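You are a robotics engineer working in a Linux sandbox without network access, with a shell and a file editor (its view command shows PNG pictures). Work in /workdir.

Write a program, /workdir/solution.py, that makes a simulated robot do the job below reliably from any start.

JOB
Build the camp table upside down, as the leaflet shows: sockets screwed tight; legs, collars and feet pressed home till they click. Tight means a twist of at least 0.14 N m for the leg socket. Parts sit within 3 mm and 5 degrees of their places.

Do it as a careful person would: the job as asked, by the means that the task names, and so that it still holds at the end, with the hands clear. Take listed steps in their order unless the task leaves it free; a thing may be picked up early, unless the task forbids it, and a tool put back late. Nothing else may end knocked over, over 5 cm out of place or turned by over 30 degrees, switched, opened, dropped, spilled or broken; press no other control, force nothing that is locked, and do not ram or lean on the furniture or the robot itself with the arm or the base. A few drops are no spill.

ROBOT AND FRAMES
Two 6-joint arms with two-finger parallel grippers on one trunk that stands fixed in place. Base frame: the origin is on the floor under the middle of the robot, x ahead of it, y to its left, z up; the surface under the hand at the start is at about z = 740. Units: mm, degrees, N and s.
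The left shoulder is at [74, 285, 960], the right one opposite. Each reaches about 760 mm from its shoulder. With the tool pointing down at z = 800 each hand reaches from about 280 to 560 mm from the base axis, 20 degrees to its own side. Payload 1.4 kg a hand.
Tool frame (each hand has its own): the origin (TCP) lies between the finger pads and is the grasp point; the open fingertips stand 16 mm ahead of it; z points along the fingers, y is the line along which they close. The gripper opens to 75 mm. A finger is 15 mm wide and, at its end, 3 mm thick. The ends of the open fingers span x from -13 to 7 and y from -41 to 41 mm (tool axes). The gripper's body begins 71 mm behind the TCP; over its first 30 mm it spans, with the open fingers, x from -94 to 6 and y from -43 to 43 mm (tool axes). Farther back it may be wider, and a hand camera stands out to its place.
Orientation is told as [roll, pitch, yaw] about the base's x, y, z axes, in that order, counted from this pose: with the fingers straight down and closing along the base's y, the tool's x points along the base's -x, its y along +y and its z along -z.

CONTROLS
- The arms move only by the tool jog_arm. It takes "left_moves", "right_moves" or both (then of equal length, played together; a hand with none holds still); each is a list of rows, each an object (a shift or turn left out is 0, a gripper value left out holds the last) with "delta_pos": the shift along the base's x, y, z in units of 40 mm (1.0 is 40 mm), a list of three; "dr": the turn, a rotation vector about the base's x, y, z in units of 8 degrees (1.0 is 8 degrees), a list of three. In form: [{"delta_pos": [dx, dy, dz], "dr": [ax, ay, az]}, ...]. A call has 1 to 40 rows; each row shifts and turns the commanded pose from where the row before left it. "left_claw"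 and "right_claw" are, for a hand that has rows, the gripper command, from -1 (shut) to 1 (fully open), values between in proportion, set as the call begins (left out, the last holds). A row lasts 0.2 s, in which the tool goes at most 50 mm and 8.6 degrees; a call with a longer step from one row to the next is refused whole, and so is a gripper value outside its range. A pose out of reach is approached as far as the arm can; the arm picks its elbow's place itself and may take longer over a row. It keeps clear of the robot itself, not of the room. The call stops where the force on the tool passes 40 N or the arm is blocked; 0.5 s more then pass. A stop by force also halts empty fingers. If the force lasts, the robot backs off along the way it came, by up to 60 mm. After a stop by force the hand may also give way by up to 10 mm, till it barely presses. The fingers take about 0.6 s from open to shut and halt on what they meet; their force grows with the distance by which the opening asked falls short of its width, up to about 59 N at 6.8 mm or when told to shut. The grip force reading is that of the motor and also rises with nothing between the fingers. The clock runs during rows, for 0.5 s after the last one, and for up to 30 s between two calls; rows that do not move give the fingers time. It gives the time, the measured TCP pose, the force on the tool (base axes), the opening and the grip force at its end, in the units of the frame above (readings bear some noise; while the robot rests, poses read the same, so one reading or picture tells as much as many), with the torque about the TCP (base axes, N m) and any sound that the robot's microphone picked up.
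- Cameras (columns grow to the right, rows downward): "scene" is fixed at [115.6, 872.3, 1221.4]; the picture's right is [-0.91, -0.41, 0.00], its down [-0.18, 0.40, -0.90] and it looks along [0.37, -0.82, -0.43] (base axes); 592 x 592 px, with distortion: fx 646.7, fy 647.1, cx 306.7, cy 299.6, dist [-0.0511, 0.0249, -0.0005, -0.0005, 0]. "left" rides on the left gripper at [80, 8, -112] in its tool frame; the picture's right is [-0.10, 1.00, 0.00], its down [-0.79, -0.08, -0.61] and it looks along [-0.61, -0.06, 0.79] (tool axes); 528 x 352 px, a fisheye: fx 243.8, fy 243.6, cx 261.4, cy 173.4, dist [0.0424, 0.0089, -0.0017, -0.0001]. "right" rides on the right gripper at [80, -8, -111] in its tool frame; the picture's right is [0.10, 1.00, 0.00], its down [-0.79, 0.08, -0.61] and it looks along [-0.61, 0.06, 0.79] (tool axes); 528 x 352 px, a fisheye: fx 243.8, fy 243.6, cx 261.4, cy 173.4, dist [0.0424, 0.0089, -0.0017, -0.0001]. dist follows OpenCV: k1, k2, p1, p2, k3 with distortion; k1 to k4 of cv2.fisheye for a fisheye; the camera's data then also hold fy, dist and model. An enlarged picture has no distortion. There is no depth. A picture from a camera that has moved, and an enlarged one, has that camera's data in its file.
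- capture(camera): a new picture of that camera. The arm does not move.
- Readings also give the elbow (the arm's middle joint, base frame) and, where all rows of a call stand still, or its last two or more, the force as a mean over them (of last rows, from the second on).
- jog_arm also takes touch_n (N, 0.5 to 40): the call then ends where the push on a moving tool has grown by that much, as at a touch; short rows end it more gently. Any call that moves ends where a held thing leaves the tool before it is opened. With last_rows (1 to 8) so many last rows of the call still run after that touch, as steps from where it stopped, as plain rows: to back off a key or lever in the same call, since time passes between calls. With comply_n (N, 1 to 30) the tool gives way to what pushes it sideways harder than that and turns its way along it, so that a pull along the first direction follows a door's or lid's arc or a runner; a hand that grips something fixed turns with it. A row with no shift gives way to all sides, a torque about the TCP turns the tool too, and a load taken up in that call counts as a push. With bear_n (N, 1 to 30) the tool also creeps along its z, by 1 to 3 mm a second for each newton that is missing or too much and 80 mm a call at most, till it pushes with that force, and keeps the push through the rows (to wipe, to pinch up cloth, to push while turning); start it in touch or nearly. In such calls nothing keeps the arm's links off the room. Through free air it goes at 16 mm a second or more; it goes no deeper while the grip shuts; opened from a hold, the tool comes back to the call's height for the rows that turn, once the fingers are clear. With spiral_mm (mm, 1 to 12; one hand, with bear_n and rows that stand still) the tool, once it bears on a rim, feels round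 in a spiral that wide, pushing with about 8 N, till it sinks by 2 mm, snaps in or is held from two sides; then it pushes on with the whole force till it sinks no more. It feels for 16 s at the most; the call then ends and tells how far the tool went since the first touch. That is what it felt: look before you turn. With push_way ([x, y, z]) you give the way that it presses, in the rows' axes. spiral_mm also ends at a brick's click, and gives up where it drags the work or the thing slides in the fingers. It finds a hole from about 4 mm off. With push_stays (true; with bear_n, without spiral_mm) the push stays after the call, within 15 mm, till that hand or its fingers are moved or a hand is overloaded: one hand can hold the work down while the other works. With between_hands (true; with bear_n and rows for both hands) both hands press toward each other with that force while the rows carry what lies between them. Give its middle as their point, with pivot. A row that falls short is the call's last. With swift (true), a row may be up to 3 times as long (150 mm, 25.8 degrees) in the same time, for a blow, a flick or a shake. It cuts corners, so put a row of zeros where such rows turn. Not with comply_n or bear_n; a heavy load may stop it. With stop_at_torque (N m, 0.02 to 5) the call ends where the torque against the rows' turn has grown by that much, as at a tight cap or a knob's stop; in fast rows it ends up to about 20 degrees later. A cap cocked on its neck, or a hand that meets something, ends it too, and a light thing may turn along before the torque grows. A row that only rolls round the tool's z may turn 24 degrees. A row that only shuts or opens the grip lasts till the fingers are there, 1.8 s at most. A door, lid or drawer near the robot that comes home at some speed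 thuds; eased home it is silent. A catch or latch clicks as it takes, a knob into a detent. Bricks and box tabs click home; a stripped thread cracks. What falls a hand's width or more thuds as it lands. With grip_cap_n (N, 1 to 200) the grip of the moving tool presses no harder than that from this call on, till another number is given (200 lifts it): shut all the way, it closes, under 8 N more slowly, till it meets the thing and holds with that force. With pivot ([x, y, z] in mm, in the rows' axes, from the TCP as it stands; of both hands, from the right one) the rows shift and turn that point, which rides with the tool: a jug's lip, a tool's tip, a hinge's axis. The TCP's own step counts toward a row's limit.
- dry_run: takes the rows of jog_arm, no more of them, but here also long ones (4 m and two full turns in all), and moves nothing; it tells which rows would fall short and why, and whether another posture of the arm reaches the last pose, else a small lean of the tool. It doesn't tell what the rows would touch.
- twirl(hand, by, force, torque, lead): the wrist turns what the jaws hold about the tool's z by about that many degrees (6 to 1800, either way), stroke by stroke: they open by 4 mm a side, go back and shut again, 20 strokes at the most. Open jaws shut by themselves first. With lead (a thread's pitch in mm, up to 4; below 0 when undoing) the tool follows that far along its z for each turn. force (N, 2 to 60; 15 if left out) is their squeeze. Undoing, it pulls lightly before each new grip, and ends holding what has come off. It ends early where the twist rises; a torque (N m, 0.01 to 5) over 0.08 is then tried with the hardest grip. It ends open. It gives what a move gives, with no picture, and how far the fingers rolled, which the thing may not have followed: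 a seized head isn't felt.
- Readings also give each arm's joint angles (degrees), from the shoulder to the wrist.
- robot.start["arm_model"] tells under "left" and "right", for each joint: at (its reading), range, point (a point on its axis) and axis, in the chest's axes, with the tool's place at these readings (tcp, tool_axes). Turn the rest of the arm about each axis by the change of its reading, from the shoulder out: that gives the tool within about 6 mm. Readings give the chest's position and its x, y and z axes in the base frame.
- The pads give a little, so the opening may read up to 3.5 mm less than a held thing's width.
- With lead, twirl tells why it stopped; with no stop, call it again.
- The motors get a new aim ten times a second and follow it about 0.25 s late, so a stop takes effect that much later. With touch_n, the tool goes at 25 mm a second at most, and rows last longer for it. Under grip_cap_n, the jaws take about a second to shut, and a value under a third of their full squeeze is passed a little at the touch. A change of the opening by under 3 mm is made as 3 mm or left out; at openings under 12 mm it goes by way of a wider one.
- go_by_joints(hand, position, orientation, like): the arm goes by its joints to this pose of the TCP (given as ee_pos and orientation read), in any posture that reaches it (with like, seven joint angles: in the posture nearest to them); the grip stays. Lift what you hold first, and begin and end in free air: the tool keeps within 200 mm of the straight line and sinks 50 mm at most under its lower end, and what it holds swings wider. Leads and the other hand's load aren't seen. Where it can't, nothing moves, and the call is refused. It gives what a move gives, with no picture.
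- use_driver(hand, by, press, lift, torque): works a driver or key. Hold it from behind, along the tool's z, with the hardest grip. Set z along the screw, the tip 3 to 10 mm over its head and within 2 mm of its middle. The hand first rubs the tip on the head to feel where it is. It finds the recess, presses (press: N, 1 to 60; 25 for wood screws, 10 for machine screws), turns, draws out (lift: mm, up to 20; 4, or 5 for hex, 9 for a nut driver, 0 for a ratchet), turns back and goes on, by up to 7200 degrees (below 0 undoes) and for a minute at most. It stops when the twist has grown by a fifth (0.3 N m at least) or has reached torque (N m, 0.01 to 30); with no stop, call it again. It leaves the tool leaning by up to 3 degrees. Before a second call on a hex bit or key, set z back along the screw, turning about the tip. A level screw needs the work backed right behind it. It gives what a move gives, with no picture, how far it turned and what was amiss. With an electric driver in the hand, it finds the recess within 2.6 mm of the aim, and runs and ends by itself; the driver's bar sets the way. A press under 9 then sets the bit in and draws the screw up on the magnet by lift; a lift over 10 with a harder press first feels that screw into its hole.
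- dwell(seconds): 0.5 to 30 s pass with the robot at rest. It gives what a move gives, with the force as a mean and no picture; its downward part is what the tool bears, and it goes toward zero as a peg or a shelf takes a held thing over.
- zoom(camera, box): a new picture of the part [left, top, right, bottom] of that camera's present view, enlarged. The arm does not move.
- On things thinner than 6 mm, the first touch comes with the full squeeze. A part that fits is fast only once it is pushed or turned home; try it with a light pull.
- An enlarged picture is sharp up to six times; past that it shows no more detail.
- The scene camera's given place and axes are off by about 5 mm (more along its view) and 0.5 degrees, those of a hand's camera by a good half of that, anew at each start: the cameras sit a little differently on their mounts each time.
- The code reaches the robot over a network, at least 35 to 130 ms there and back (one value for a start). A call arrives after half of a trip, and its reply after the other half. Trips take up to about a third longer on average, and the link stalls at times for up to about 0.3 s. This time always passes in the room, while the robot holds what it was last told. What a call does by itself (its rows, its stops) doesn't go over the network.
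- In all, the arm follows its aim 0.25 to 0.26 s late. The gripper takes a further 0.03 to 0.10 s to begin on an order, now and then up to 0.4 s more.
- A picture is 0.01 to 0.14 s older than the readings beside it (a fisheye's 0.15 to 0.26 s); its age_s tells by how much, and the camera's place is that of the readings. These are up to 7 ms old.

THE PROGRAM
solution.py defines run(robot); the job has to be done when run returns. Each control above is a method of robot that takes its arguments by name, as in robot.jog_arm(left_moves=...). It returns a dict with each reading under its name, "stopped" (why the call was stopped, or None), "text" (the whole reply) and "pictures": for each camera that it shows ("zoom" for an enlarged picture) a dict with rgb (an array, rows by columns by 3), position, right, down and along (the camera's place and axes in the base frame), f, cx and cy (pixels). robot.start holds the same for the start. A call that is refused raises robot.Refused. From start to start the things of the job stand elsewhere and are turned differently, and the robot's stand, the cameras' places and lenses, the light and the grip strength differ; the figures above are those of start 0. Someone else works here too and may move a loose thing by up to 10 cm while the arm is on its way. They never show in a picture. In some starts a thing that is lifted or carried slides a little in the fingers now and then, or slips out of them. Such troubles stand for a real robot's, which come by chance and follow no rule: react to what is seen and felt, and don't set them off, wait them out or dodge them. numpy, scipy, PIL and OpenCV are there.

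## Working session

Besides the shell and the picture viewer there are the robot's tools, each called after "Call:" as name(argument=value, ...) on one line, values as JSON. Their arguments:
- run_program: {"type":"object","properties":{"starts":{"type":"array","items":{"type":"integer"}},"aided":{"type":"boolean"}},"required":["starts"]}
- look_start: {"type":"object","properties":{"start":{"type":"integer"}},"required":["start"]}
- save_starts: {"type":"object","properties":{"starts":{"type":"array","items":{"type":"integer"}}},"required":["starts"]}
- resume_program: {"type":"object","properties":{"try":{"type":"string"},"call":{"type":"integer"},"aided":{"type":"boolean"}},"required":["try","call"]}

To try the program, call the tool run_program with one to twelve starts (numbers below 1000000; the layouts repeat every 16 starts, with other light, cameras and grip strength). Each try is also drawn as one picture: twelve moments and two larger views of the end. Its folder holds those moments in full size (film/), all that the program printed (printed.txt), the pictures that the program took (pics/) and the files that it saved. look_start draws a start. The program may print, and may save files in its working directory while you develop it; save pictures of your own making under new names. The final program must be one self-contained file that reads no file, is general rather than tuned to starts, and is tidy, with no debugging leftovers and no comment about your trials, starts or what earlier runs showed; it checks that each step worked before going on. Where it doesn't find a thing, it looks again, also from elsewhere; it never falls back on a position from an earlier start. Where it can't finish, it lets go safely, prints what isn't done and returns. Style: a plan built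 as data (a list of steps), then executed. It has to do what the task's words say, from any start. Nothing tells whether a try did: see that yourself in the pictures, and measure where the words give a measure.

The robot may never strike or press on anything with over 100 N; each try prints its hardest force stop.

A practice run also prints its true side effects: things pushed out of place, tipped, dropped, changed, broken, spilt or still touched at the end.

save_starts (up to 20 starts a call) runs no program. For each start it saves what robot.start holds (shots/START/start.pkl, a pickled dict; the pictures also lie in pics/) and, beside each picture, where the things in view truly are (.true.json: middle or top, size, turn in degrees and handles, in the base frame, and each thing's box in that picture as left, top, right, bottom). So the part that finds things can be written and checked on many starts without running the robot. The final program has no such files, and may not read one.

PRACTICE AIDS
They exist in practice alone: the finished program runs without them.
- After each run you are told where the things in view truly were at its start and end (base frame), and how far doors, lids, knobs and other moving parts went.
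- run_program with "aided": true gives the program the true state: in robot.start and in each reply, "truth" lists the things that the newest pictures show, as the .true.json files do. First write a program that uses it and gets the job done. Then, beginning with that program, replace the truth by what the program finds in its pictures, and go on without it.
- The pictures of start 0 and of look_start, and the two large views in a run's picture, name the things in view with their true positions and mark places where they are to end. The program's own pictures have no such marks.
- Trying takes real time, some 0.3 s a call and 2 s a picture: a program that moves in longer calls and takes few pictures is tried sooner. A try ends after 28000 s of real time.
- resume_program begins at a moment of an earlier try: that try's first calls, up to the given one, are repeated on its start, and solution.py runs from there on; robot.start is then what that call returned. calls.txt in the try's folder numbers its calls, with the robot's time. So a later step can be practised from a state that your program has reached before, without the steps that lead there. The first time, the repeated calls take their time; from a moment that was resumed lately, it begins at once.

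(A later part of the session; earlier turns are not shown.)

```bash
cd /workdir; cat src/c_vision.py src/d_belief.py
```

```text
# ---------------------------------------------------------------- pictures and edges


def camera_pose(picture):
    u, _, v = np.linalg.svd(np.c_[picture["right"], picture["down"], picture["along"]])
    return pose(u @ v, picture["position"])


class View:
    """A picture, the best estimate of where it was taken from, and the pixels the robot hides."""

    def __init__(self, picture, frame):
        self.lens = {key: value for key, value in picture.items() if key != "rgb"}
        self.frame = frame
        self.rgb = picture["rgb"]
        self.image = cv2.GaussianBlur(self.rgb.astype(np.float32), (0, 0), 0.7)
        self.hidden = np.zeros(self.rgb.shape[:2], np.uint8)
        if self.lens.get("model") == "fisheye":
            rows, columns = np.indices(self.hidden.shape)
            self.hidden[np.hypot(columns - self.lens["cx"], rows - self.lens["cy"]) > self.rgb.shape[1] / 2] = 1

    def project(self, points):
        return lens_pixels(self.lens, (np.asarray(points, float) - self.frame[:3, 3]) @ self.frame[:3, :3])

    def distance(self, point):
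        return norm(np.asarray(point) - self.frame[:3, 3])

    def on_level(self, pixels, height):
        """Where the rays through these pixels meet a level plane."""
        rays = lens_rays(self.lens, pixels) @ self.frame[:3, :3].T
        return self.frame[:3, 3] + rays * ((height - self.frame[2, 3]) / np.minimum(rays[..., 2:], -1e-3))

    def sample(self, image, pixels, outside=0):
        grid = np.clip(pixels, -9999, 9999).astype(np.float32)
        return cv2.remap(image, grid[..., 0], grid[..., 1], cv2.INTER_LINEAR,
                         borderMode=cv2.BORDER_CONSTANT, borderValue=outside)

    def sees(self, points):
        return self.sample(self.hidden, self.project(points).reshape(1, -1, 2), 1)[0] == 0

    def hide(self, vertices, margin=0.0):
        """Masks a convex body, grown by a margin in mm."""
        local = (vertices - self.frame[:3, 3]) @ self.frame[:3, :3]
        if self.lens.get("model") == "fisheye":
            a, b = np.triu_indices(len(local[::1 + len(local) // 12]), 1)
            few = local[::1 + len(local) // 12]
            local = np.vstack([local, (few[a] + few[b]) / 2])
        local = local[local[:, 2] > 0.2 * norm(local)]
        if len(local) > 2:
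            pixels = np.clip(lens_pixels(self.lens, local), -5000, 5000)
            hull = cv2.convexHull(np.round(pixels).astype(np.int32))
            cv2.fillConvexPoly(self.hidden, hull, 1)
            grow = int(2 * margin * self.lens["f"] / norm(local).max())
            cv2.polylines(self.hidden, [hull], True, 1, max(1, grow))


def fisheye_gain(k, t):
    return 1 + t**2 * (k[0] + t**2 * (k[1] + t**2 * (k[2] + t**2 * k[3])))


def radial_gain(k, r2):
    return 1 + r2 * (k[0] + r2 * (k[1] + r2 * k[4]))


def lens_pixels(lens, local):
    flat, depth = local[..., :2], local[..., 2:]
    if lens.get("model") == "fisheye":
        t = np.arctan2(norm(flat)[..., None], depth)
        flat = unit(flat) * t * fisheye_gain(lens["dist"], np.minimum(t, 1.6))
    else:
        flat = flat / np.maximum(depth, 1e-3)
        if lens.get("model"):
            flat = flat * radial_gain(lens["dist"], np.minimum(norm(flat)[..., None] ** 2, 1.5))
    return flat * [lens["f"], lens.get("fy", lens["f"])] + [lens["cx"], lens["cy"]]


def lens_rays(lens, pixels):
    seen = (np.asarray(pixels, float) - [lens["cx"], lens["cy"]]) / [lens["f"], lens.get("fy", lens["f"])]
    flat = seen
    for _ in range(6 if lens.get("model") else 0):
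        r = norm(flat)[..., None]
        flat = seen / (fisheye_gain(lens["dist"], r) if lens["model"] == "fisheye" else radial_gain(lens["dist"], r**2))
    r = norm(flat)[..., None]
    if lens.get("model") == "fisheye":
        return np.concatenate([unit(flat) * np.sin(r), np.cos(r)], -1)
    return unit(np.concatenate([flat, np.ones_like(r)], -1))


TINTS = {"green": np.array([-1, 2, -1]) / 0.14, "mat": np.array([-1, 0, 1]) / 0.14,
         "blue": np.array([-1, 0, 1]) / 0.18, "orange": np.array([1, -1, 0]) / 0.14}


def tint(colour, material):
    """About 1 or more where a colour is that of the material rather than grey."""
    return (colour @ TINTS[material]) / (colour.sum(-1) + 25)


def contrast(material, inside, outside):
    """From 0 to 1: how much a step in colour looks like the rim of this material."""
    steps = np.log((outside + 8) / (inside + 8))
    if material == "dark":
        value = np.maximum(steps.mean(-1), -0.35 * steps.mean(-1)) / 0.25
    elif material == "steel":
        value = norm(steps) / 0.4
    else:
        value = tint(inside, material) - tint(outside, material)
    return np.clip(1.25 * value - 0.25, 0, 1)


@dataclass
class Outline:
    """Points of a model's outline with their outward normals in the picture."""
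    points: np.ndarray
    normals: np.ndarray
    materials: np.ndarray

    def only(self, keep):
        return Outline(self.points[keep], self.normals[keep], self.materials[keep])

    def slopes(self, view, centre):
        """Pixels moved along each normal for a twist of the points about a centre."""
        here = view.project(self.points)
        by_shift = np.stack([np.sum((view.project(self.points + 0.1 * axis) - here) * self.normals, -1)
                             for axis in np.eye(3)], -1) / 0.1
        return np.c_[np.radians(np.cross(self.points - centre, by_shift)), by_shift]


def silhouette(view, pieces, frame, spacing=5.0):
    """The visible outline of a shape made of convex pieces."""
    cover = np.zeros_like(view.hidden)
    points, normals, materials = [], [], []
    for material, vertices in pieces:
        corners = carry(frame, vertices)
        pixels = np.clip(view.project(corners), -3000, 3000)
        loop = cv2.convexHull(pixels.astype(np.float32), returnPoints=False)[:, 0]
        cv2.fillConvexPoly(cover, np.round(pixels[loop] * 16).astype(np.int32), 1, shift=4)
        ahead = np.roll(loop, -1)
        run = pixels[ahead] - pixels[loop]
        ends = np.cumsum(norm(run))
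        marks = np.arange(min(spacing, ends[-1]) / 2, ends[-1], spacing)
        k = np.searchsorted(ends, marks)
        back = ((ends[k] - marks) / np.maximum(norm(run[k]), 1e-9))[:, None]
        points.append(corners[ahead[k]] * (1 - back) + corners[loop[k]] * back)
        normals.append(unit(np.c_[run[k, 1], -run[k, 0]]))
        materials += [material] * len(k)
    line = Outline(np.vstack(points), np.vstack(normals), np.array(materials))
    if not len(line.points):
        return line
    beyond = view.project(line.points) + 1.8 * line.normals
    return line.only((view.sample(cover, beyond[None], 1)[0] == 0) & view.sees(line.points))


def straight_edges(view, frame, runs, spacing):
    """The visible outline of straight edges given as (start, end, outward, material)."""
    points, alongs, outwards, materials = [], [], [], []
    for start, end, outward, material in runs:
        count = int(math.dist(start, end) / spacing) + 1
        points.append(carry(frame, np.linspace(start, end, count)))
        alongs.append(np.tile(frame[:3, :3] @ unit(np.subtract(end, start)), (count, 1)))
        outwards.append(np.tile(frame[:3, :3] @ outward, (count, 1)))
        materials += [material] * count
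    points = np.vstack(points)
    here = view.project(points)
    along = unit(view.project(points + np.vstack(alongs)) - here)
    normals = np.c_[along[:, 1], -along[:, 0]]
    normals *= np.sign(np.sum((view.project(points + np.vstack(outwards)) - here) * normals, -1))[:, None]
    apart = norm(np.diff(here, axis=0, prepend=here[:1] + 99))
    spaced = np.diff(np.floor(np.cumsum(np.minimum(apart, 4)) / 4), prepend=-1) > 0
    return Outline(points, normals, np.array(materials)).only(view.sees(points) & spaced)


def scan(view, line, reach):
    """Edges found along each normal within a reach in pixels: their offsets and strengths."""
    offsets = np.arange(-reach - 4, reach + 5, dtype=float)
    grid = view.project(line.points)[:, None] + line.normals[:, None] * offsets[:, None]
    along = line.normals[:, None, ::-1] * [1, -1]
    colour = sum(view.sample(view.image, grid + step * along) for step in (-1.6, 0, 1.6)) / 3
    blind = maximum_filter1d(view.sample(view.hidden, grid, 1), 7, axis=1)[:, 4:-4]
    slope = norm(gaussian_filter1d(colour, 0.7, axis=1, order=1))
    before, peak, after = slope[:, 3:-5], slope[:, 4:-4], slope[:, 5:-3]
    inside, outside = (colour[:, 1:-7] + colour[:, 2:-6]) / 2, (colour[:, 6:-2] + colour[:, 7:-1]) / 2
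    strength = np.zeros(peak.shape)
    for material in set(line.materials):
        rows = line.materials == material
        strength[rows] = contrast(material, inside[rows], outside[rows])
    strength *= (peak > before) & (peak >= after) & (blind == 0)
    strength *= np.clip(2.5 * peak / (maximum_filter1d(peak, 7, axis=1) + 1e-6) - 1, 0, 1)
    bend = np.minimum(before - 2 * peak + after, -1e-6)
    return offsets[4:-4] + np.clip(0.5 * (before - after) / bend, -0.5, 0.5), strength


def best_guess(slopes, strength, mean, covariance, rng):
    """Cross-entropy search for the change that puts most outline points on an edge."""
    reach = strength.shape[1] // 2
    rows = np.arange(len(slopes))
    weight = np.linalg.inv(covariance)
    centre, spread = mean, covariance
    for _ in range(5):
        blur = max(1.0, 0.25 * math.sqrt(np.mean(np.sum(slopes @ spread * slopes, -1))))
        table = gaussian_filter1d(maximum_filter1d(strength, 1 + 2 * int(blur), axis=1), blur / 2, axis=1)
        guesses = centre + rng.standard_normal((300, len(mean))) @ np.linalg.cholesky(spread).T
        guesses[0] = centre
        columns = np.clip(np.rint(guesses @ slopes.T).astype(int) + reach, 0, 2 * reach)
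        merit = 60 * table[rows, columns].mean(-1) - 0.5 * np.sum((guesses - mean) @ weight * (guesses - mean), -1)
        elite = guesses[np.argsort(-merit)[:15]]
        centre, spread = elite[:5].mean(0), 0.7 * np.cov(elite.T) + 0.2 * spread
    return elite[0]


def align(outlines, covariance, noise, rounds=3):
    """Fits a model's parameters to the edges in some pictures.

    outlines(x) lists (view, outline, slopes) for parameters x, whose prior is zero with this
    covariance. Returns x, its covariance, and how well each outline point is matched.
    """
    rng = np.random.default_rng(0)
    weight = np.linalg.inv(covariance)
    x, final, matched = np.zeros(len(covariance)), covariance, np.zeros(0)
    for turn in range(rounds):
        seen = [entry for entry in outlines(x) if len(entry[2])]
        if not seen:
            return x, covariance, np.zeros(0)
        slopes = np.vstack([entry[2] for entry in seen])
        doubt = covariance * 0.06**turn
        spread = math.sqrt(np.percentile(np.sum(slopes @ doubt * slopes, -1), 80))
        scans = [scan(view, line, int(np.clip(3 * spread, 5, 70))) for view, line, _ in seen]
        offsets, strength = (np.vstack(part) for part in zip(*scans))
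        step = best_guess(slopes, strength, np.zeros(len(x)), doubt, rng) if spread > 1.5 else np.zeros(len(x))
        rows = np.arange(len(slopes))
        for tolerance in (3.0, 2.0, 1.5, 1.0, 1.0):
            closeness = strength * np.exp(-0.5 * ((offsets - (slopes @ step)[:, None]) / tolerance) ** 2)
            k = closeness.argmax(1)
            matched = closeness[rows, k]
            pull = slopes.T * matched / noise**2
            final = np.linalg.inv(pull @ slopes + weight)
            step = final @ (pull @ offsets[rows, k] - weight @ x)
        x = x + step
    return x, final, strength[rows, k] * (np.abs(offsets[rows, k] - slopes @ step) < 2)


@dataclass
class Fit:
    frame: np.ndarray
    covariance: np.ndarray
    matched: np.ndarray

    @property
    def quality(self):
        return float(self.matched.sum() / max(len(self.matched), 12))


def doubt(turns, shifts, axes=np.eye(3)):
    """The covariance of a twist, from standard deviations about and along the given axes."""
    both = np.kron(np.eye(2), axes)
    return both @ np.diag(np.r_[np.broadcast_to(turns, 3), np.broadcast_to(shifts, 3)] ** 2.0) @ both.T


def fit_shape(views, pieces, frame, covariance, pivot=(0, 0, 0), rounds=3):
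    """Refines the pose of a shape from its silhouettes; the twist is about its pivot point."""
    start, back = frame @ shift(*pivot), shift(*np.negative(pivot))

    def outlines(x):
        centred = nudged(start, x)
        lines = [(view, silhouette(view, pieces, centred @ back)) for view in views]
        return [(view, line, line.slopes(view, centred[:3, 3])) for view, line in lines]

    x, final, matched = align(outlines, covariance, 1.5, rounds)
    return Fit(nudged(start, x) @ back, final, matched)


# ---------------------------------------------------------------- where hands, board and top truly are


def rim_runs(half, corner, height, material, eye=None):
    """The straight edges of a slab's outline; sides that face the eye count at their foot."""
    runs = []
    for axis, sign in itertools.product((0, 1), (-1, 1)):
        outward, along = sign * np.eye(3)[axis], np.eye(3)[1 - axis] * (half[1 - axis] - corner)
        middle = outward * half[axis] + UP * (0 if eye is not None and eye @ outward > half[axis] else height)
        runs.append((middle - along, middle + along, outward, material))
    return runs


class Belief:
    """A Kalman filter over each arm's errors and the poses of the board and the table top.

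    An arm's errors are: joint offsets, sag under weight, its mount, its camera's seat, and
    play in the joints, which only holds near the posture in which it was seen.
    """

    SPREADS = {"offset": [1.0, 1.5, 1.5, 2.0, 1.5, 2.0], "sag": [0.15, 0.3, 1.0, 1.0],
               "mount": [0.5, 0.8, 0.3, 5.0, 5.0, 4.0], "seat": [0.5, 0.5, 0.5, 4.0, 4.0, 5.0],
               "play": [0.08, 0.06, 0.06, 0.15, 0.15, 0.2]}
    PLAY_RANGE = 40.0

    def __init__(self, seats, top):
        self.seats, self.eyes = seats, dict(seats)
        self.last = {hand: np.zeros(6) for hand in HANDS}
        self.slots, spreads = {}, []
        entries = [((hand, name), values) for hand in HANDS for name, values in self.SPREADS.items()]
        for key, values in entries + [("board", [3.0, 20.0, 20.0, 4.0]), ("top", [2.0, 15.0, 15.0])]:
            self.slots[key] = np.arange(len(values)) + len(spreads)
            spreads += values
        self.state, self.covariance = np.zeros(len(spreads)), np.diag(np.square(spreads))
        self.state[self.slots["board"]], self.state[self.slots["top"]] = top, top[:3]

    def value(self, *key):
        return self.state[self.slots[key if len(key) > 1 else key[0]]]

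    @property
    def board(self):
        return pose(at=self.value("board")[1:]) @ spin(UP, self.value("board")[0])

    @property
    def top(self):
        return pose(at=np.r_[self.value("top")[1:], self.value("board")[3]]) @ spin(UP, self.value("top")[0])

    def corner(self, index):
        return self.top @ shift(*CORNERS[index], TOP_THICK)

    def kept(self, hand, joints):
        return np.exp(-norm(joints - self.last[hand]) / self.PLAY_RANGE)

    def camera(self, hand, joints):
        bent = joints + self.value(hand, "offset") + self.kept(hand, joints)[..., None] * self.value(hand, "play")
        bent[..., 1:5] += self.value(hand, "sag") * weight_torques(hand, joints)
        mount, seat = pose(at=MOUNT[hand]), self.value(hand, "seat")
        return (nudged(mount, self.value(hand, "mount")) @ inverse(mount) @ forward(hand, bent)
                @ self.seats[hand] @ pose(rotation(seat[:3]), seat[3:]))

    def tool(self, hand, joints):
        return self.camera(hand, joints) @ inverse(self.eyes[hand])

    def joints_for(self, hand, tool, rounds=4):
        """The joint readings at which the fingers truly are at these poses."""
        joints = backward(hand, tool)
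        for _ in range(rounds):
            joints = backward(hand, tool @ inverse(self.tool(hand, joints)) @ forward(hand, joints))
        return joints

    def loosen(self, key, spreads):
        """Notes that the board or the top may have been pushed."""
        slots = self.slots[key][:3]
        self.covariance[slots, slots] += np.square(spreads)

    def arrive(self, hand, joints):
        kept, slots = self.kept(hand, joints) * 0.97, self.slots[hand, "play"]
        self.state[slots] *= kept
        self.covariance[slots] *= kept
        self.covariance[:, slots] *= kept
        self.covariance[slots, slots] += (1 - kept**2) * np.square(self.SPREADS["play"])
        self.last[hand] = joints

    def sensitivity(self, hand, joints, camera):
        """How the camera's twist and the poses of board and top depend on the state."""
        _, points, axes = chain(hand, joints)
        by_joint = np.c_[axes, np.radians(np.cross(axes, camera[:3, 3] - points))].T
        out = np.zeros((13, len(self.state)))
        out[:6, self.slots[hand, "offset"]] = out[:6, self.slots[hand, "play"]] = by_joint
        out[:6, self.slots[hand, "sag"]] = by_joint[:, 1:5] * weight_torques(hand, joints)
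        by_mount = np.eye(6)
        by_mount[3:, :3] = np.radians(np.cross(np.eye(3), camera[:3, 3] - MOUNT[hand])).T
        out[:6, self.slots[hand, "mount"]] = by_mount
        out[:6, self.slots[hand, "seat"]] = np.kron(np.eye(2), camera[:3, :3])
        out[6:, np.r_[self.slots["board"], self.slots["top"]]] = np.eye(7)
        return out

    def observe(self, view, hand, joints, fixed=()):
        """Corrects the state from the outlines of the board, the top and the shapes fixed on it.

        Sets the view's pose and returns the share of the top's outline that was matched.
        """
        self.arrive(hand, joints)
        camera, board, top = self.camera(hand, joints), self.board, self.top
        link = self.sensitivity(hand, joints, camera)
        prior = link @ self.covariance @ link.T + np.diag(np.square([0.04] * 3 + [0.15] * 3 + [0.03] + [0.15] * 3
                                                                    + [0.03, 0.1, 0.1]))
        on_top = []

        def outlines(x):
            view.frame = nudged(camera, x[:6])
            new_board, new_top = nudged(board, np.r_[0, 0, x[6:10]]), nudged(top, np.r_[0, 0, x[10:], x[9]])
            eye = carry(inverse(new_top), view.frame[:3, 3])
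            lines = [straight_edges(view, new_board, rim_runs(BOARD_HALF, 5, 0, "mat"), 8),
                     straight_edges(view, new_top, rim_runs(TOP_HALF, 14, TOP_THICK, "green", eye), 5)]
            lines += [silhouette(view, pieces, new_top @ place, 7) for pieces, place in fixed]
            entries = []
            for k, line in enumerate(lines):
                slopes = np.zeros((len(line.points), 13))
                slopes[:, :6] = -line.slopes(view, view.frame[:3, 3])
                own = line.slopes(view, (new_top if k else new_board)[:3, 3])
                slopes[:, [10, 11, 12, 9] if k else [6, 7, 8, 9]] = own[:, 2:]
                entries.append((view, line, slopes))
            on_top[:] = [k > 0 for k, line in enumerate(lines) for _ in line.points]
            return entries

        x, final, matched = align(outlines, prior, 1.0)
        view.frame = camera
        if matched.sum() < max(15, 0.3 * len(matched)):
            return 0.0
        gain = self.covariance @ link.T @ np.linalg.inv(prior)
        self.state = self.state + gain @ x
        self.covariance = self.covariance - gain @ (prior - final) @ gain.T
        self.covariance = (self.covariance + self.covariance.T) / 2
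        view.frame = nudged(camera, x[:6])
        return float(matched[on_top].sum() / max(sum(on_top), 12))


def find_top(views, height):
    """A rough yaw and place of the green top: the rectangle that best covers what looks green."""
    cell = 6.0
    xs, ys = np.arange(0, 1000, cell), np.arange(-700, 700, cell)
    ground = np.stack(np.broadcast_arrays(xs[:, None], ys[None], height + TOP_THICK), -1)
    votes = np.zeros(ground.shape[:2], np.float32)
    for view in views:
        pixels = view.project(ground)
        green = tint(view.sample(view.image, pixels), "green")
        votes += np.where(view.sample(view.hidden, pixels, 1) == 0, np.where(green > 0.9, 1, -0.7), 0)
    grid = np.stack(np.broadcast_arrays(np.arange(-36, 37)[:, None], np.arange(-36, 37)[None], 0), -1) * cell
    best = (0.0, None)
    for yaw in range(-45, 46, 3):
        inside = (np.abs(grid @ rotation(yaw * UP))[..., :2] < TOP_HALF).all(-1).astype(np.float32)
        merit = cv2.filter2D(votes, -1, inside / inside.sum(), borderType=cv2.BORDER_CONSTANT)
        i, j = np.unravel_index(merit.argmax(), merit.shape)
        if merit[i, j] > best[0]:
            best = (merit[i, j], np.array([yaw, xs[i], ys[j], height], float))
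    return best[1] if best[0] > 0.2 else None
```

```bash
cd /workdir; cat src/e_arm.py src/f_world.py
```

```text
# ---------------------------------------------------------------- driving an arm and its camera

OPEN = 75.0


def read_pose(reply, hand):
    turn = Rotation.from_euler("xyz", reply[hand + "_orientation"], degrees=True).as_matrix()
    return pose(turn @ np.diag([-1.0, 1.0, -1.0]), reply[hand + "_ee_pos"])


def between(start, end, count):
    twist = twist_between(start, end)
    return [nudged(start, twist * k / count) for k in range(1, count + 1)]


class Arm:
    """One arm. Its aim is the pose it would read if nothing pushed on it; its tool pose is the true one."""

    def __init__(self, robot, hand, belief):
        self.robot, self.hand, self.belief = robot, hand, belief
        self.reply = robot.start
        self.aim = self.reading
        self.clicks = 0

    @property
    def reading(self):
        return read_pose(self.reply, self.hand)

    @property
    def joints(self):
        return backward(self.hand, self.reading)

    @property
    def tool(self):
        return self.belief.tool(self.hand, self.joints)

    @property
    def width(self):
        return self.reply[self.hand + "_grip_width"]

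    def play(self, aims, rest=1, **options):
        """Moves the aim through these poses, a row each."""
        rows = []
        for aim in aims:
            for step in between(self.aim, aim, 1 + int(max(norm(twist_between(self.aim, aim).reshape(2, 3)) / (8, 45)))):
                twist = twist_between(self.aim, step)
                rows.append({"delta_pos": (twist[3:] / 40).tolist(), "dr": (twist[:3] / 8).tolist()})
                self.aim = step
        rows += [{}] * rest
        for first in range(0, len(rows), 40):
            self.reply = self.robot.jog_arm(**{self.hand + "_moves": rows[first:first + 40]}, **options)
            self.clicks += "click" in self.reply["text"].lower()
            if self.reply["stopped"]:
                self.aim = self.reading
                raise Setback(f"the {self.hand} arm was stopped: {self.reply['stopped']}")

    def settle(self, goal, within=0.5):
        """Corrects for friction and sag until the readings show this pose."""
        for _ in range(6):
            self.aim = self.reading
            if (norm(twist_between(self.aim, goal).reshape(2, 3)) < (0.6 * within, within)).all():
                break
            self.play([goal], rest=0)
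        self.aim = self.reading

    def follow(self, waypoints, pace=30.0):
        """Runs through joint angles, at so many mm a row."""
        aims, here = [], self.joints
        for there in waypoints:
            samples = forward(self.hand, np.linspace(here, there, 21))
            steps = twist_between(samples[:-1], samples[1:])
            count = 1 + int(20 * max(norm(steps[:, :3]).max() / 7, norm(steps[:, 3:]).max() / pace))
            aims += list(forward(self.hand, np.linspace(here, there, count + 1)[1:]))
            here = there
        self.play(aims)
        self.settle(aims[-1], 4.0)

    def reading_for(self, tool):
        joints = self.belief.joints_for(self.hand, tool, self.joints)
        if joint_room(joints) < -1:
            raise Setback(f"a pose is out of the {self.hand} arm's reach")
        return forward(self.hand, joints)

    def slide(self, tool, pace=10.0, within=0.5):
        """Moves the tool straight to a true pose."""
        goal = self.reading_for(tool)
        twist = twist_between(self.aim, goal)
        self.play(between(self.aim, goal, 1 + int(max(norm(twist[:3]) / 5, norm(twist[3:]) / pace))), rest=0)
        if within:
            self.settle(goal, within)

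    def grip(self, width, **options):
        self.play([], rest=3, **{self.hand + "_claw": float(np.clip(2 * width / OPEN - 1, -1, 1))}, **options)

    def view(self, picture):
        view = View(picture, self.belief.camera(self.hand, self.joints))
        tool = view.frame @ inverse(self.belief.eyes[self.hand])
        for vertices in hand_pieces(self.width):
            view.hide(carry(tool, vertices), 2)
        return view

    def capture(self):
        return self.view(self.robot.capture(camera=self.hand)["pictures"][self.hand])

    def zoom(self, points, margin=12):
        """An enlarged picture that shows these points."""
        wide = self.robot.start["pictures"][self.hand]
        camera = self.belief.camera(self.hand, self.joints)
        pixels = lens_pixels(wide, carry(inverse(camera), points))
        size = np.array(wide["rgb"].shape[1::-1])
        half = np.minimum(max(45, np.ptp(pixels, axis=0).max() / 2 + margin), size / 2)
        middle = np.clip((pixels.min(0) + pixels.max(0)) / 2, half, size - half)
        box = [int(value) for value in np.r_[middle - half, middle + half]]
        return self.view(self.robot.zoom(camera=self.hand, box=box)["pictures"]["zoom"])

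    def find_fingers(self):
        """Measures how the camera sits against the open fingers."""
        tips = finger_pieces(self.width, FINGER[:3])
        view = self.zoom(carry(self.tool, [(7, side * self.width / 2, z) for side in (-1, 1) for z in (16, -20)]))
        view.frame, view.hidden[:] = self.belief.seats[self.hand], 0
        fit = fit_shape([view], [("dark", vertices) for vertices in tips], np.eye(4), doubt(0.1, 3))
        if fit.quality < 0.6:
            raise Setback(f"the {self.hand} fingers don't stand out in the picture")
        self.belief.eyes[self.hand] = inverse(fit.frame) @ view.frame
# ---------------------------------------------------------------- what stands where


@dataclass(eq=False)
class Part:
    """A part of the kit, with its pose relative to the board, the top or a hand."""
    kind: str
    base: str
    local: np.ndarray
    slot: int = None
    done: bool = False


def balls(points, radius):
    points = np.reshape(points, (-1, 3))
    return np.c_[points, np.full(len(points), radius)]


def spaced(start, end, step):
    return np.linspace(start, end, 2 + int(np.max(np.abs(np.subtract(end, start))) / step))


@functools.cache
def hand_balls(width):
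    """Balls (x, y, z, radius) that cover the fingers, the gripper and its camera, in the tool frame."""
    sections, cover = np.array(FINGER)[::-1], []
    for z in (16, 12, 8, 3, -3, -11, -19, -27, -35, -44, -53, -58, -63):
        least, front, back = (np.interp(z, sections[:, 0], sections[:, k]) for k in (1, 2, 3))
        step, radius = (5, 0) if z > -12 else (11, 2)
        face = np.vstack([spaced((7, 0, z), (least, 0, z), step), spaced((7, front, z), (least, back, z), step)])
        cover += [balls((face + [0, width / 2, 0]) * [1, side, 1], radius) for side in (1, -1)]
    half = max(43, width / 2 + 26) - 7
    for z in (-71, -93):
        cover.append(balls([(x, y, z) for x in spaced(-87, 0, 16) for y in spaced(-half, half, 16)], 11))
    cover.append(balls(spaced((-TOOL_OFFSET, 0, -120), (-TOOL_OFFSET, 0, -190), 25), 36))
    cover.append(balls(spaced((-10, 0, -128), (75, 0, -122), 12), 13))
    cover.append(balls([(87, -8, -120), (87, 8, -120)], 23))
    return np.vstack(cover)


@functools.cache
def part_balls(kind):
    cover = []
    for start, end, radius in SHAPES[kind].cylinders:
        axis = spaced(start, end, 7)
        thin = radius < 9
        cover.append(balls(axis if thin else axis[:, None] + np.c_[radius * RING[::4], np.zeros(12)], radius * thin))
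    return np.vstack(cover)


def carry_balls(frames, cover):
    centres = cover[:, :3] @ np.swapaxes(frames[..., :3, :3], -1, -2) + frames[..., None, :3, 3]
    return np.concatenate([centres, np.broadcast_to(cover[:, 3:], centres.shape[:-1] + (1,))], -1)


def link_balls(hand, joints):
    """Balls that cover the elbow, the forearm and the wrist."""
    _, points, axes = chain(hand, joints)
    elbow, wrist, cross = (points[..., k, :] for k in (2, 3, 4))
    centres = [elbow + share * (wrist - elbow) for share in np.linspace(0, 1, 6)]
    centres += [cross, cross - 62 * SIDE[hand] * axes[..., 4, :]]
    return np.concatenate([np.stack(centres, -2), np.full(elbow.shape[:-1] + (len(centres), 1), 48.0)], -1)


def signed_distance(beyond):
    return norm(np.maximum(beyond, 0)) + np.minimum(beyond.max(-1), 0)


class Obstacles:
    """Boxes (frame, low corner, high corner) and cylinders (start, end, radius)."""

    FAR = 25.0

    def __init__(self, boxes, cylinders):
        self.boxes = [(inverse(frame @ shift(*np.add(low, high) / 2)), np.subtract(high, low) / 2)
                      for frame, low, high in boxes]
        starts, ends, self.radii = (np.array(column, float) for column in zip(*cylinders))
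        self.centres, self.axes, self.halves = (starts + ends) / 2, unit(ends - starts), norm(ends - starts) / 2

    def gap(self, covers):
        """The least distance from each set of balls to any obstacle, up to FAR."""
        gaps = np.full(len(covers), self.FAR)
        for first in range(0, len(covers), 64):
            some = covers[first:first + 64].astype(np.float32)
            points, radii = some[..., :3].reshape(-1, 3), some[..., 3].ravel()
            least = np.full(len(points), self.FAR, np.float32)
            for back, half in self.boxes:
                beyond = np.abs(points @ back[:3, :3].T.astype(np.float32) + back[:3, 3].astype(np.float32)) - half
                near = np.flatnonzero(np.maximum(np.maximum(beyond[:, 0], beyond[:, 1]), beyond[:, 2]) < radii + self.FAR)
                least[near] = np.minimum(least[near], signed_distance(beyond[near]) - radii[near])
            reach = np.hypot(self.halves, self.radii) + self.FAR
            rows, k = np.nonzero(cdist(points, self.centres) < reach + radii[:, None])
            offset = points[rows] - self.centres[k]
            along = np.sum(offset * self.axes[k], -1)
            aside = norm(offset - along[:, None] * self.axes[k])
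            distance = signed_distance(np.c_[aside - self.radii[k], np.abs(along) - self.halves[k]]) - radii[rows]
            np.minimum.at(least, rows, distance.astype(np.float32))
            gaps[first:first + 64] = least.reshape(len(some), -1).min(1)
        return gaps


class World:
    def __init__(self, belief, arms):
        self.belief, self.arms = belief, arms
        self.parts = [Part("leg", "board", shift(*cup)) for cup in CUPS]
        self.parts += [Part(kind, "board", shift(0, y, 7)) for kind, y in CRADLES]

    def base(self, name):
        return self.arms[name].tool if name in HANDS else getattr(self.belief, name)

    def frame(self, part):
        return self.base(part.base) @ part.local

    def put(self, part, frame, base="board"):
        part.base, part.local = base, inverse(self.base(base)) @ frame

    def fitted(self, kind, slot):
        return next((part for part in self.parts if (part.kind, part.slot) == (kind, slot)), None)

    def level(self, point, radius=0.0):
        """The height of the highest surface within a radius of this point."""
        board, top = self.belief.board, self.belief.top
        for frame, half, height in ((top, TOP_HALF, TOP_THICK), (board, BOARD_HALF, 0.0)):
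            if (np.abs(carry(inverse(frame), point)[:2]) < half + radius).all():
                return board[2, 3] + height
        return board[2, 3] - BOARD_THICK

    def things(self, skip=None):
        """Shapes and poses of the cups, the studs and all parts that aren't in a hand."""
        things = [("cup", self.belief.board @ shift(*cup)) for cup in CUPS]
        things += [("stud", self.belief.corner(k)) for k in range(4) if not self.fitted("socket", k)]
        return things + [(part.kind, self.frame(part)) for part in self.parts
                         if part is not skip and part.base not in HANDS]

    def obstacles(self, hand=None, skip=None, surfaces=True):
        board, top = self.belief.board, self.belief.top
        boxes = [(board @ shift(170, 0, -BOARD_THICK) @ spin(EY, 25), (0, -235, 0), (200, 235, 340)),
                 (board, (-900, -900, -500), (900, TABLE_LOW[1] + 10, 900)),
                 (np.eye(4), (-100, -440, 800), (170, 440, 880))]
        if surfaces:
            boxes += [(board, (TABLE_LOW[0], -900, -90), (900, 900, -BOARD_THICK)),
                      (board, (*-BOARD_HALF, -20), (*BOARD_HALF, 0)), (top, (*-TOP_HALF, -9), (*TOP_HALF, TOP_THICK))]
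        cylinders = [(*carry(frame, [start, end]), radius) for kind, frame in self.things(skip)
                     for start, end, radius in SHAPES[kind].cylinders]
        cylinders += [(*carry(top, [(x, -100, TOP_THICK), (x, 100, TOP_THICK)]), 3.5) for x in (-43, 43)]
        cylinders += [(*carry(board, [(x, y, 0), (x, y, 14)]), 9) for kind, y in CRADLES
                      for x in np.array(SHAPES[kind].marks)[:, 0] + [18, -18]]
        for other in self.arms.values():
            if hand and other.hand != hand:
                points, tool = chain(other.hand, other.joints)[1], other.tool
                cylinders += [(points[k], points[k + 1] + 40 * unit(points[k + 1] - points[k]), 65) for k in (1, 2, 3)]
                cylinders += [(*carry(tool, [(-44, 0, -200), (-30, 0, 20)]), 100), (*carry(tool, [(0, 0, -120), (115, 0, -120)]), 40)]
        return Obstacles(boxes, cylinders)

    def gaps(self, obstacles, hand, joints, width, load=None):
        """Clearances of an arm in these postures; load is the kind and tool-frame pose of what it holds."""
        cover = hand_balls(round(width))
        if load:
            cover = np.vstack([cover, carry_balls(load[1], part_balls(load[0]))])
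        tools = self.belief.tool(hand, joints)
        return obstacles.gap(np.concatenate([carry_balls(tools, cover), link_balls(hand, joints)], -2))
```

```bash
cd /workdir; cat src/g_plan.py dev/lib.py dev/dbg.py dev/xp.py
```

```text
# ---------------------------------------------------------------- grips, routes and paths

SPARE = 14.0
BACK_OFF = 36.0
EYE = pose(rotation(-37.6 * EY) @ rotation(90 * UP), (80, 0, -112))


@dataclass
class Grasp:
    """The tool's pose in a part's frame, the width held, and how poor a hold that is."""
    frame: np.ndarray
    width: float
    cost: float


def in_view(points, width):
    """Whether the hand's camera has a free sight of these tool-frame points."""
    local = carry(inverse(EYE), points)
    framed = np.abs(np.arctan2(local[:, :2], local[:, 2:])) < np.radians([50, 37])
    free = angle((points - EYE[:3, 3]) * [1, 0, 1], UP) < (50 if width > 11 else 27)
    return framed.all(-1) & free


@functools.cache
def grasps(kind):
    shape = SHAPES[kind]
    body = Obstacles([], shape.cylinders)
    rod = len(shape.symmetries) == 2
    rolls = np.arange(120, 241, 15) if rod else [0]
    tilts = [sign * t for sign in (1, -1) for t in (range(40, 141, 10) if rod else range(0, 146, 5))][not rod:]
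    sections, found = np.array(FINGER)[::-1], []
    for low, high, width in shape.bands[1:2] if rod else shape.bands:
        line = np.outer(np.arange(low + 0.25, high, 0.5), UP)
        heights = spaced(low + 2, high - 2, 3 if high - low < 25 else 18)
        fingers, rest = (hand_balls(round(width + 1.5))[select(hand_balls(round(width + 1.5))[:, 3], 2)]
                         for select in (np.less_equal, np.greater))
        for roll, tilt in itertools.product(rolls, tilts):
            tools = np.array([spin(UP, roll + 180 * (rod and tilt < 0)) @ pointing(0, tilt, (0, 0, height)) @ shift(z=-depth)
                              for height in heights for depth in ((9,) if rod else (1, 5, 9))])
            x, _, z = np.moveaxis(carry_balls(inverse(tools), balls(line, 0))[..., :3], -1, 0)
            inside = np.minimum(np.minimum(16 - z, 7 - x), 0.8 * (x - np.interp(z, sections[:, 0], sections[:, 1])))
            contact = np.sum(np.clip((inside - 1) / 3, 0, 1) * (z > -25), -1) / 2
            tools = shape.spine @ tools
            fingers[:, 3] = 0
            fine = (contact > 3.5) & (body.gap(carry_balls(tools, fingers)) > 0) & (body.gap(carry_balls(tools, rest)) > 3)
            for tool, length in zip(tools[fine], contact[fine]):
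                unseen = 1 - in_view(carry(inverse(tool), shape.marks), width).max()
                found.append(Grasp(tool, width, 4 / min(length, 14) + 1.5 * unseen))
    return found


class Stance:
    """A pose of a part, and the ways in which each hand can come and go there."""

    def __init__(self, world, part, frame, rise, force=0.0, choices=None):
        self.world, self.part, self.frame, self.rise, self.force = world, part, frame, rise, force
        self.grasps = choices or grasps(part.kind)
        self.symmetries = SHAPES[part.kind].symmetries

    def tools(self, index):
        return self.frame @ self.symmetries @ self.grasps[index].frame

    @functools.cache
    def obstacles(self, hand):
        return self.world.obstacles(hand, self.part)

    @functools.cache
    def rough(self, hand):
        """A lower bound on the cost, by grasp and symmetry, from reach and height alone."""
        tools = self.frame @ self.symmetries @ np.array([grasp.frame for grasp in self.grasps])[:, None]
        lowest = carry_balls(tools, balls([(7, 0, 16), (-5, 0, 16), (-94, 0, -63), (87, 0, -120)], 0))[..., 2]
        likely = (lowest - [0, 0, 0, 22]).min(-1) > self.world.level(self.frame[:3, 3]) - BOARD_THICK
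        likely &= joint_room(backward(hand, tools)) > -15
        joints = self.world.belief.joints_for(hand, tools[likely], 2)
        pressed = joints + wind_up(hand, joints, -self.force * UP, tools[likely][:, :3, 3])
        costs = np.full(likely.shape, np.inf)
        costs[likely] = (strain(joints) + np.where(joint_room(pressed) > 0, norm(pressed - joints) / 40, 2)
                         + np.abs(joints[:, 4:] - [90, 0]).sum(-1) / 300)
        return costs

    @functools.cache
    def exact(self, hand, index):
        """The cost of a grasp under each symmetry, with the way up and the way back checked."""
        costs, tools = self.rough(hand)[index].copy(), self.tools(index)
        least = np.full(len(costs), np.inf)
        for poses in (tools, moved(tools, self.rise * UP), tools @ shift(z=-BACK_OFF),
                      moved(tools, self.rise * UP / 2), tools @ shift(z=-BACK_OFF / 2)):
            alive = np.flatnonzero(np.isfinite(costs))
            if len(alive):
                joints = self.world.belief.joints_for(hand, poses[alive], 2)
                gaps = self.world.gaps(self.obstacles(hand), hand, joints, self.grasps[index].width + SPARE)
                least[alive] = np.minimum(least[alive], gaps)
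                costs[alive[(gaps < 1.5) | (joint_room(joints) < 2)]] = np.inf
        return costs + 0.6 * np.maximum(0, 1 - least / 10) + 1.2 * np.maximum(0, 1 - least / 4)


def strain(joints):
    room = joint_room(joints)
    return np.where(room > 3, np.maximum(0, 1 - room / 18), np.inf)


@dataclass
class Move:
    hand: str
    grasp: Grasp
    pick: np.ndarray
    target: Stance
    cost: float


def best_move(start, end, limit=np.inf):
    """The cheapest single grip that takes a part from one stance to another."""
    best = None
    own = np.array([grasp.cost for grasp in start.grasps])
    for hand in HANDS:
        if not np.isfinite(start.rough(hand)).any():
            continue
        bounds = own + start.rough(hand).min(1) + end.rough(hand).min(1)
        for index in np.argsort(bounds):
            if not bounds[index] < limit - 0.25:
                break
            first = start.exact(hand, index)
            if own[index] + first.min() + end.rough(hand)[index].min() < limit:
                cost = own[index] + first.min() + end.exact(hand, index).min()
                if cost < limit:
                    best, limit = Move(hand, start.grasps[index], start.tools(index)[first.argmin()], end, cost), cost
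    return best


def free_spots(world, part, near, count):
    """Level places with room around them, best first and well apart."""
    board, reach = world.belief.board, SHAPES[part.kind].height / 2 + 12
    spots = carry(board, [(x, y, 0) for x in range(-130, 131, 13) for y in range(-520, 400, 13)])
    spots = np.array([(*spot[:2], world.level(spot)) for spot in spots
                      if world.level(spot, reach + 4) == world.level(spot, -reach - 4)])
    obstacles = world.obstacles(skip=part, surfaces=False)
    room = obstacles.gap(np.c_[spots + 12 * UP, np.full(len(spots), reach)][:, None])
    wide = obstacles.gap(np.c_[spots + 90 * UP, np.full(len(spots), 60)][:, None])
    costs = np.where(room > 4, norm(spots - near) / 200 - room / 25 - wide / 50, np.inf)
    chosen = []
    while len(chosen) < count and np.isfinite(costs).any():
        chosen.append(spots[costs.argmin()])
        costs[norm(spots - chosen[-1]) < 70] = np.inf
    return chosen


def stages(world, part, near, choices=None):
    """Stances in which a part can be set down to be gripped anew."""
    tilts = SHAPES[part.kind].tilts
    spots = free_spots(world, part, near, 6)
    frames = [resting(part.kind, 0, 0, spot) for spot in spots if 0 in tilts]
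    frames += [resting(part.kind, tilt, heading, spot) for spot in spots[:2] for tilt in tilts if tilt % 180
               for heading in range(0, 360, 30)]
    return [Stance(world, part, frame, 30, choices=choices) for frame in frames]


def route(world, part, goal, regrip=1.2):
    """The first move of the cheapest way to take a part to its goal, with up to two stops."""
    start = Stance(world, part, world.frame(part), 40)
    best = best_move(start, goal)
    limit = best.cost if best else np.inf
    if limit < 3.5:
        return best
    stops = stages(world, part, (start.frame[:3, 3] + goal.frame[:3, 3]) / 2)
    for stop in stops:
        first = best_move(start, stop, limit - regrip - 0.8)
        second = first and best_move(stop, goal, limit - regrip - first.cost)
        if second:
            best, limit = first, first.cost + second.cost + regrip
        if limit < 5:
            break
    if best is None:
        lasts = [stop for stop in stops if best_move(stop, goal)][:3]
        firsts = sorted(filter(None, (best_move(start, stop) for stop in stops)), key=lambda move: move.cost)
        best = next((first for first in firsts if any(best_move(first.target, last) for last in lasts)), None)
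    return best


def joint_span(start, end):
    """About how far the hand travels between two postures, in mm."""
    return norm((end - start) * [9, 8, 6, 4, 3.5, 2.5])


def find_path(world, hand, goal, width, load=None, margin=18.0):
    """Joint waypoints to a goal posture, by way of raised postures where the straight way is blocked."""
    start, obstacles = world.arms[hand].joints, world.obstacles(hand)
    ends = np.array([start, goal])
    tight = world.gaps(obstacles, hand, ends, width, load) - 1.5

    @functools.cache
    def free(i, j):
        samples = np.linspace(nodes[i], nodes[j], 2 + int(joint_span(nodes[i], nodes[j]) / 12))
        needed = np.minimum(margin, (tight + 0.15 * joint_span(ends, samples[:, None])).min(-1))
        return all((world.gaps(obstacles, hand, samples[k::4], width, load) >= needed[k::4]).all()
                   for k in range(min(4, len(samples))))

    tools = world.belief.tool(hand, ends)
    lifts = [np.array([0, -a, -b, c, 0, 0]) for a, b, c in ((12, 0, 6), (25, 0, 12), (25, 20, 30), (45, -10, 20))]
    near = [[joints + lift for lift in lifts]
            + [world.belief.joints_for(hand, moved(tool, up * UP - back * unit((tool[:3, 3] - MOUNT[hand]) * [1, 1, 0])), 2)
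               for up, back in ((40, 0), (90, 0), (150, 0), (40, 60), (110, 70), (200, 80))]
            + [world.belief.joints_for(hand, tool @ shift(z=-70), 2)] for joints, tool in zip(ends, tools)]
    nodes = [start, goal] + [joints for side in near for joints in side if joint_room(joints) > 1]
    nodes += list(np.clip(np.random.default_rng().normal(ends.mean(0) - [0, 25, 5, 0, 0, 0], [20, 15, 20, 25, 20, 30], (12, 6)),
                          JOINT_LOW + 5, JOINT_HIGH - 5))
    nodes = np.array(nodes)
    usable = np.r_[True, True, world.gaps(obstacles, hand, nodes[2:], width, load) > min(margin, tight.min() + 5)]
    lengths = np.where(usable & usable[:, None], joint_span(nodes, nodes[:, None]) + 40, np.inf)
    while True:
        _, before = dijkstra(np.where(np.isfinite(lengths), lengths, 0), indices=1, return_predecessors=True)
        if before[0] < 0:
            raise Setback(f"no clear path for the {hand} arm")
        path = [0]
        while path[-1] != 1:
            path.append(before[path[-1]])
        blocked = next((edge for edge in zip(path, path[1:]) if not free(*edge)), None)
        if blocked is None:
            return nodes[path[1:]]
        lengths[blocked], lengths[blocked[::-1]] = np.inf, np.inf


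def viewpoints(world, hand, target, distance, seen_from=(), skip=None):
    """Postures from which a hand's camera has a free, steep view of a point, best first."""
    turns = np.array([pointing(heading, tilt, (0, 0, 0)) for heading in range(-120, 121, 15) for tilt in range(-15, 61, 10)])
    rays = np.concatenate([turns[:, :3, :3] @ rotation(-a * EY)[:, 2] for a in (12, 27)] * 3)
    ranges = np.repeat(distance * np.array([1, 1.3, 1.7]), len(rays) // 3)
    eyes = target - rays * ranges[:, None]
    turns = np.concatenate([turns] * 6)
    tools = moved(turns, eyes - turns[:, :3, :3] @ EYE[:3, 3])
    joints = world.belief.joints_for(hand, tools, 2)
    costs = (strain(joints) + angle(rays, -UP) / 40 + ranges / distance + np.abs(joints[:, 4:] - [90, 0]).sum(-1) / 150
             + joint_span(joints, world.arms[hand].joints) / 1500)
    for eye in seen_from:
        costs += 2 * np.maximum(0, 1 - angle(rays, target - eye) / 30)
    order = np.argsort(costs)[:min(120, np.isfinite(costs).sum())]
    if not len(order):
        return []
    sights = target - rays[order, None] * np.linspace(25, ranges[order], 30).T[..., None]
    hidden = world.obstacles(hand, skip, surfaces=False).gap(np.concatenate([sights, np.full((len(order), 30, 1), 12)], -1)) < 0
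    clear = world.gaps(world.obstacles(hand), hand, joints[order], OPEN) > 20
    return [joints[k] for _, k in sorted(zip((costs[order] + 1.5 * hidden)[clear], order[clear]))]


import glob,os
_src=os.environ.get('SRC','/workdir/src')
for _f in sorted(glob.glob(_src+'/[a-z]_*.py')): exec(compile(open(_f).read(),_f,'exec'),globals())
np.set_printoptions(precision=2,suppress=True,linewidth=170)
from lib import *
from PIL import Image
import pickle
def read_pose(r,h): return pose(Rotation.from_euler('xyz',r[h+'_orientation'],degrees=True).as_matrix()@np.diag([-1.,1,-1]),r[h+'_ee_pos'])
def mkview(B,pic,h,w):
    q=backward(h,camera_pose(pic)@inverse(B.seats[h]));v=View(pic,B.camera(h,q));T=B.tool(h,q)
    for P in hand_pieces(w): v.hide(carry(T,P),3)
    return v,q
def draw(v,lines,gain=1.5,hid=True):
    im=np.clip(v.rgb*gain,0,255).astype(np.uint8).copy()
    if hid:
        cs,_=cv2.findContours(v.hidden,cv2.RETR_LIST,cv2.CHAIN_APPROX_NONE);cv2.drawContours(im,cs,-1,(255,255,0),1)
    for l in lines:
        for u in v.project(l.points): cv2.circle(im,(int(round(u[0])),int(round(u[1]))),0,(255,0,0),-1)
    return im
def sheet(ims,cols,name='/workdir/pics/t.png',scale=1):
    h=max(i.shape[0] for i in ims);w=max(i.shape[1] for i in ims);rows=-(-len(ims)//cols);W=np.zeros((h*rows,w*cols,3),np.uint8)
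    for k,i in enumerate(ims): W[k//cols*h:k//cols*h+i.shape[0],k%cols*w:k%cols*w+i.shape[1]]=i
    if scale!=1: W=cv2.resize(W,None,fx=scale,fy=scale,interpolation=cv2.INTER_AREA)
    Image.fromarray(W).save(name)
def start_belief(s):
    d=pickle.load(open(f'/workdir/shots/{s}/start.pkl','rb'))
    seats={h:inverse(read_pose(d,h))@camera_pose(d['pictures'][h]) for h in HANDS}
    B=Belief(seats,np.zeros(4));vs=[mkview(B,d['pictures'][h],h,75)[0] for h in HANDS]
    top=find_top(vs,751.);B=Belief(seats,top);out=[]
    for h in HANDS:
        v,q=mkview(B,d['pictures'][h],h,75);out.append((v,B.observe(v,h,q)))
    return B,top,out
def rims(B,v): return [straight_edges(v,B.board,rim_runs(BOARD_HALF,5,0,'mat'),8),straight_edges(v,B.top,rim_runs(TOP_HALF,14,TOP_THICK,'green',carry(inverse(B.top),v.frame[:3,3])),5)]
from dbg import *
import sys
class X:
    def __init__(s,robot,hands=HANDS):
        sys.stdout=open('out.txt','w',buffering=1);s.robot=robot;d=robot.start;s.n=0
        seats={h:inverse(read_pose(d,h))@camera_pose(d['pictures'][h]) for h in HANDS}
        B=Belief(seats,np.zeros(4));vs=[mkview(B,d['pictures'][h],h,75)[0] for h in HANDS]
        s.B=B=Belief(seats,find_top(vs,751.));s.A={h:Arm(robot,h,B) for h in HANDS}
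        for h in HANDS: B.observe(s.A[h].view(d['pictures'][h]),h,s.A[h].joints)
        s.park('left')
        for h in hands:
            a=s.A[h]
            for k,(off,dh) in enumerate((((-60,-40*SIDE[h],230),0),((-90,-150*SIDE[h],200),35*SIDE[h]),((-100,0,180),-35*SIDE[h]))):
                s.go(h,s.aimed(h,B.top[:3,3]+off,dh));s.look(h)
                if k==0: a.find_fingers()
            s.park(h)
    def restore(robot,f):
        s=X.__new__(X);sys.stdout=open('out.txt','w',buffering=1);s.robot=robot;s.n=0
        s.B,s.keep=pickle.load(open(f,'rb'));s.A={h:Arm(robot,h,s.B) for h in HANDS};return s
    def save(s,name,keep=None): pickle.dump((s.B,keep),open(name,'wb'));print('SAVED',name,'clock',max(a.reply['clock'] for a in s.A.values()))
    def head(s,h,c): dv=c-MOUNT[h];return math.degrees(math.atan2(dv[1],dv[0]))
    def aimed(s,h,c,dh=0,t0=0): return next(T for t in range(t0,80,3) for T in [pointing(s.head(h,c)+dh,t,c)] if joint_room(backward(h,T))>8)
    def go(s,h,T): s.A[h].follow([s.B.joints_for(h,T)])
    def park(s,h): s.go(h,pointing(0,15,MOUNT[h]+[260,(60 if h=='left' else 40),90]))
    def look(s,h,fixed=()):
        a=s.A[h];v=a.capture();m=s.B.observe(v,h,a.joints,fixed);print('look',h,round(m,2),s.B.value('board'),s.B.value('top'));return v
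    def fit(s,h,kind,F,cov,piv=(0,0,0),pts=None,tag=''):
        a=s.A[h];P=SHAPES[kind].pieces;v=a.zoom(carry(F,np.vstack([p for _,p in P])[::7] if pts is None else pts),14)
        f=fit_shape([v],P,F,cov,piv);s.n+=1;Image.fromarray(draw(v,[silhouette(v,P,f.frame)],1.5)).save(f'z{s.n:02d}_{kind}{tag}.png')
        print('fit',kind,tag,f.frame[:3,3],f.frame[:3,2],round(f.quality,2),'moved',twist_between(F,f.frame));return f.frame
    def say(s,h,tag=''):
        r=s.A[h].reply;extra=[l for l in r['text'].split('\n') if not l.startswith(('left_','right_','chest','clock')) and 'joints allow' not in l]
        print(tag,r['clock'],s.A[h].tool[:3,3],'lag',twist_between(s.A[h].reading,s.A[h].aim),'F',r[h+'_force'],'M',r[h+'_moment'],'w',r[h+'_grip_width'],r[h+'_finger_force'],*extra)
    def push(s,h,T,F,at=None,M=(0,0,0)):
        q=s.B.joints_for(h,T,s.A[h].joints);at=forward(h,q)[:3,3]+(0 if at is None else at-T[:3,3])
        return forward(h,q+np.degrees(joint_torques(h,q,np.array(F,float),at,M)/JOINT_STIFFNESS))
```

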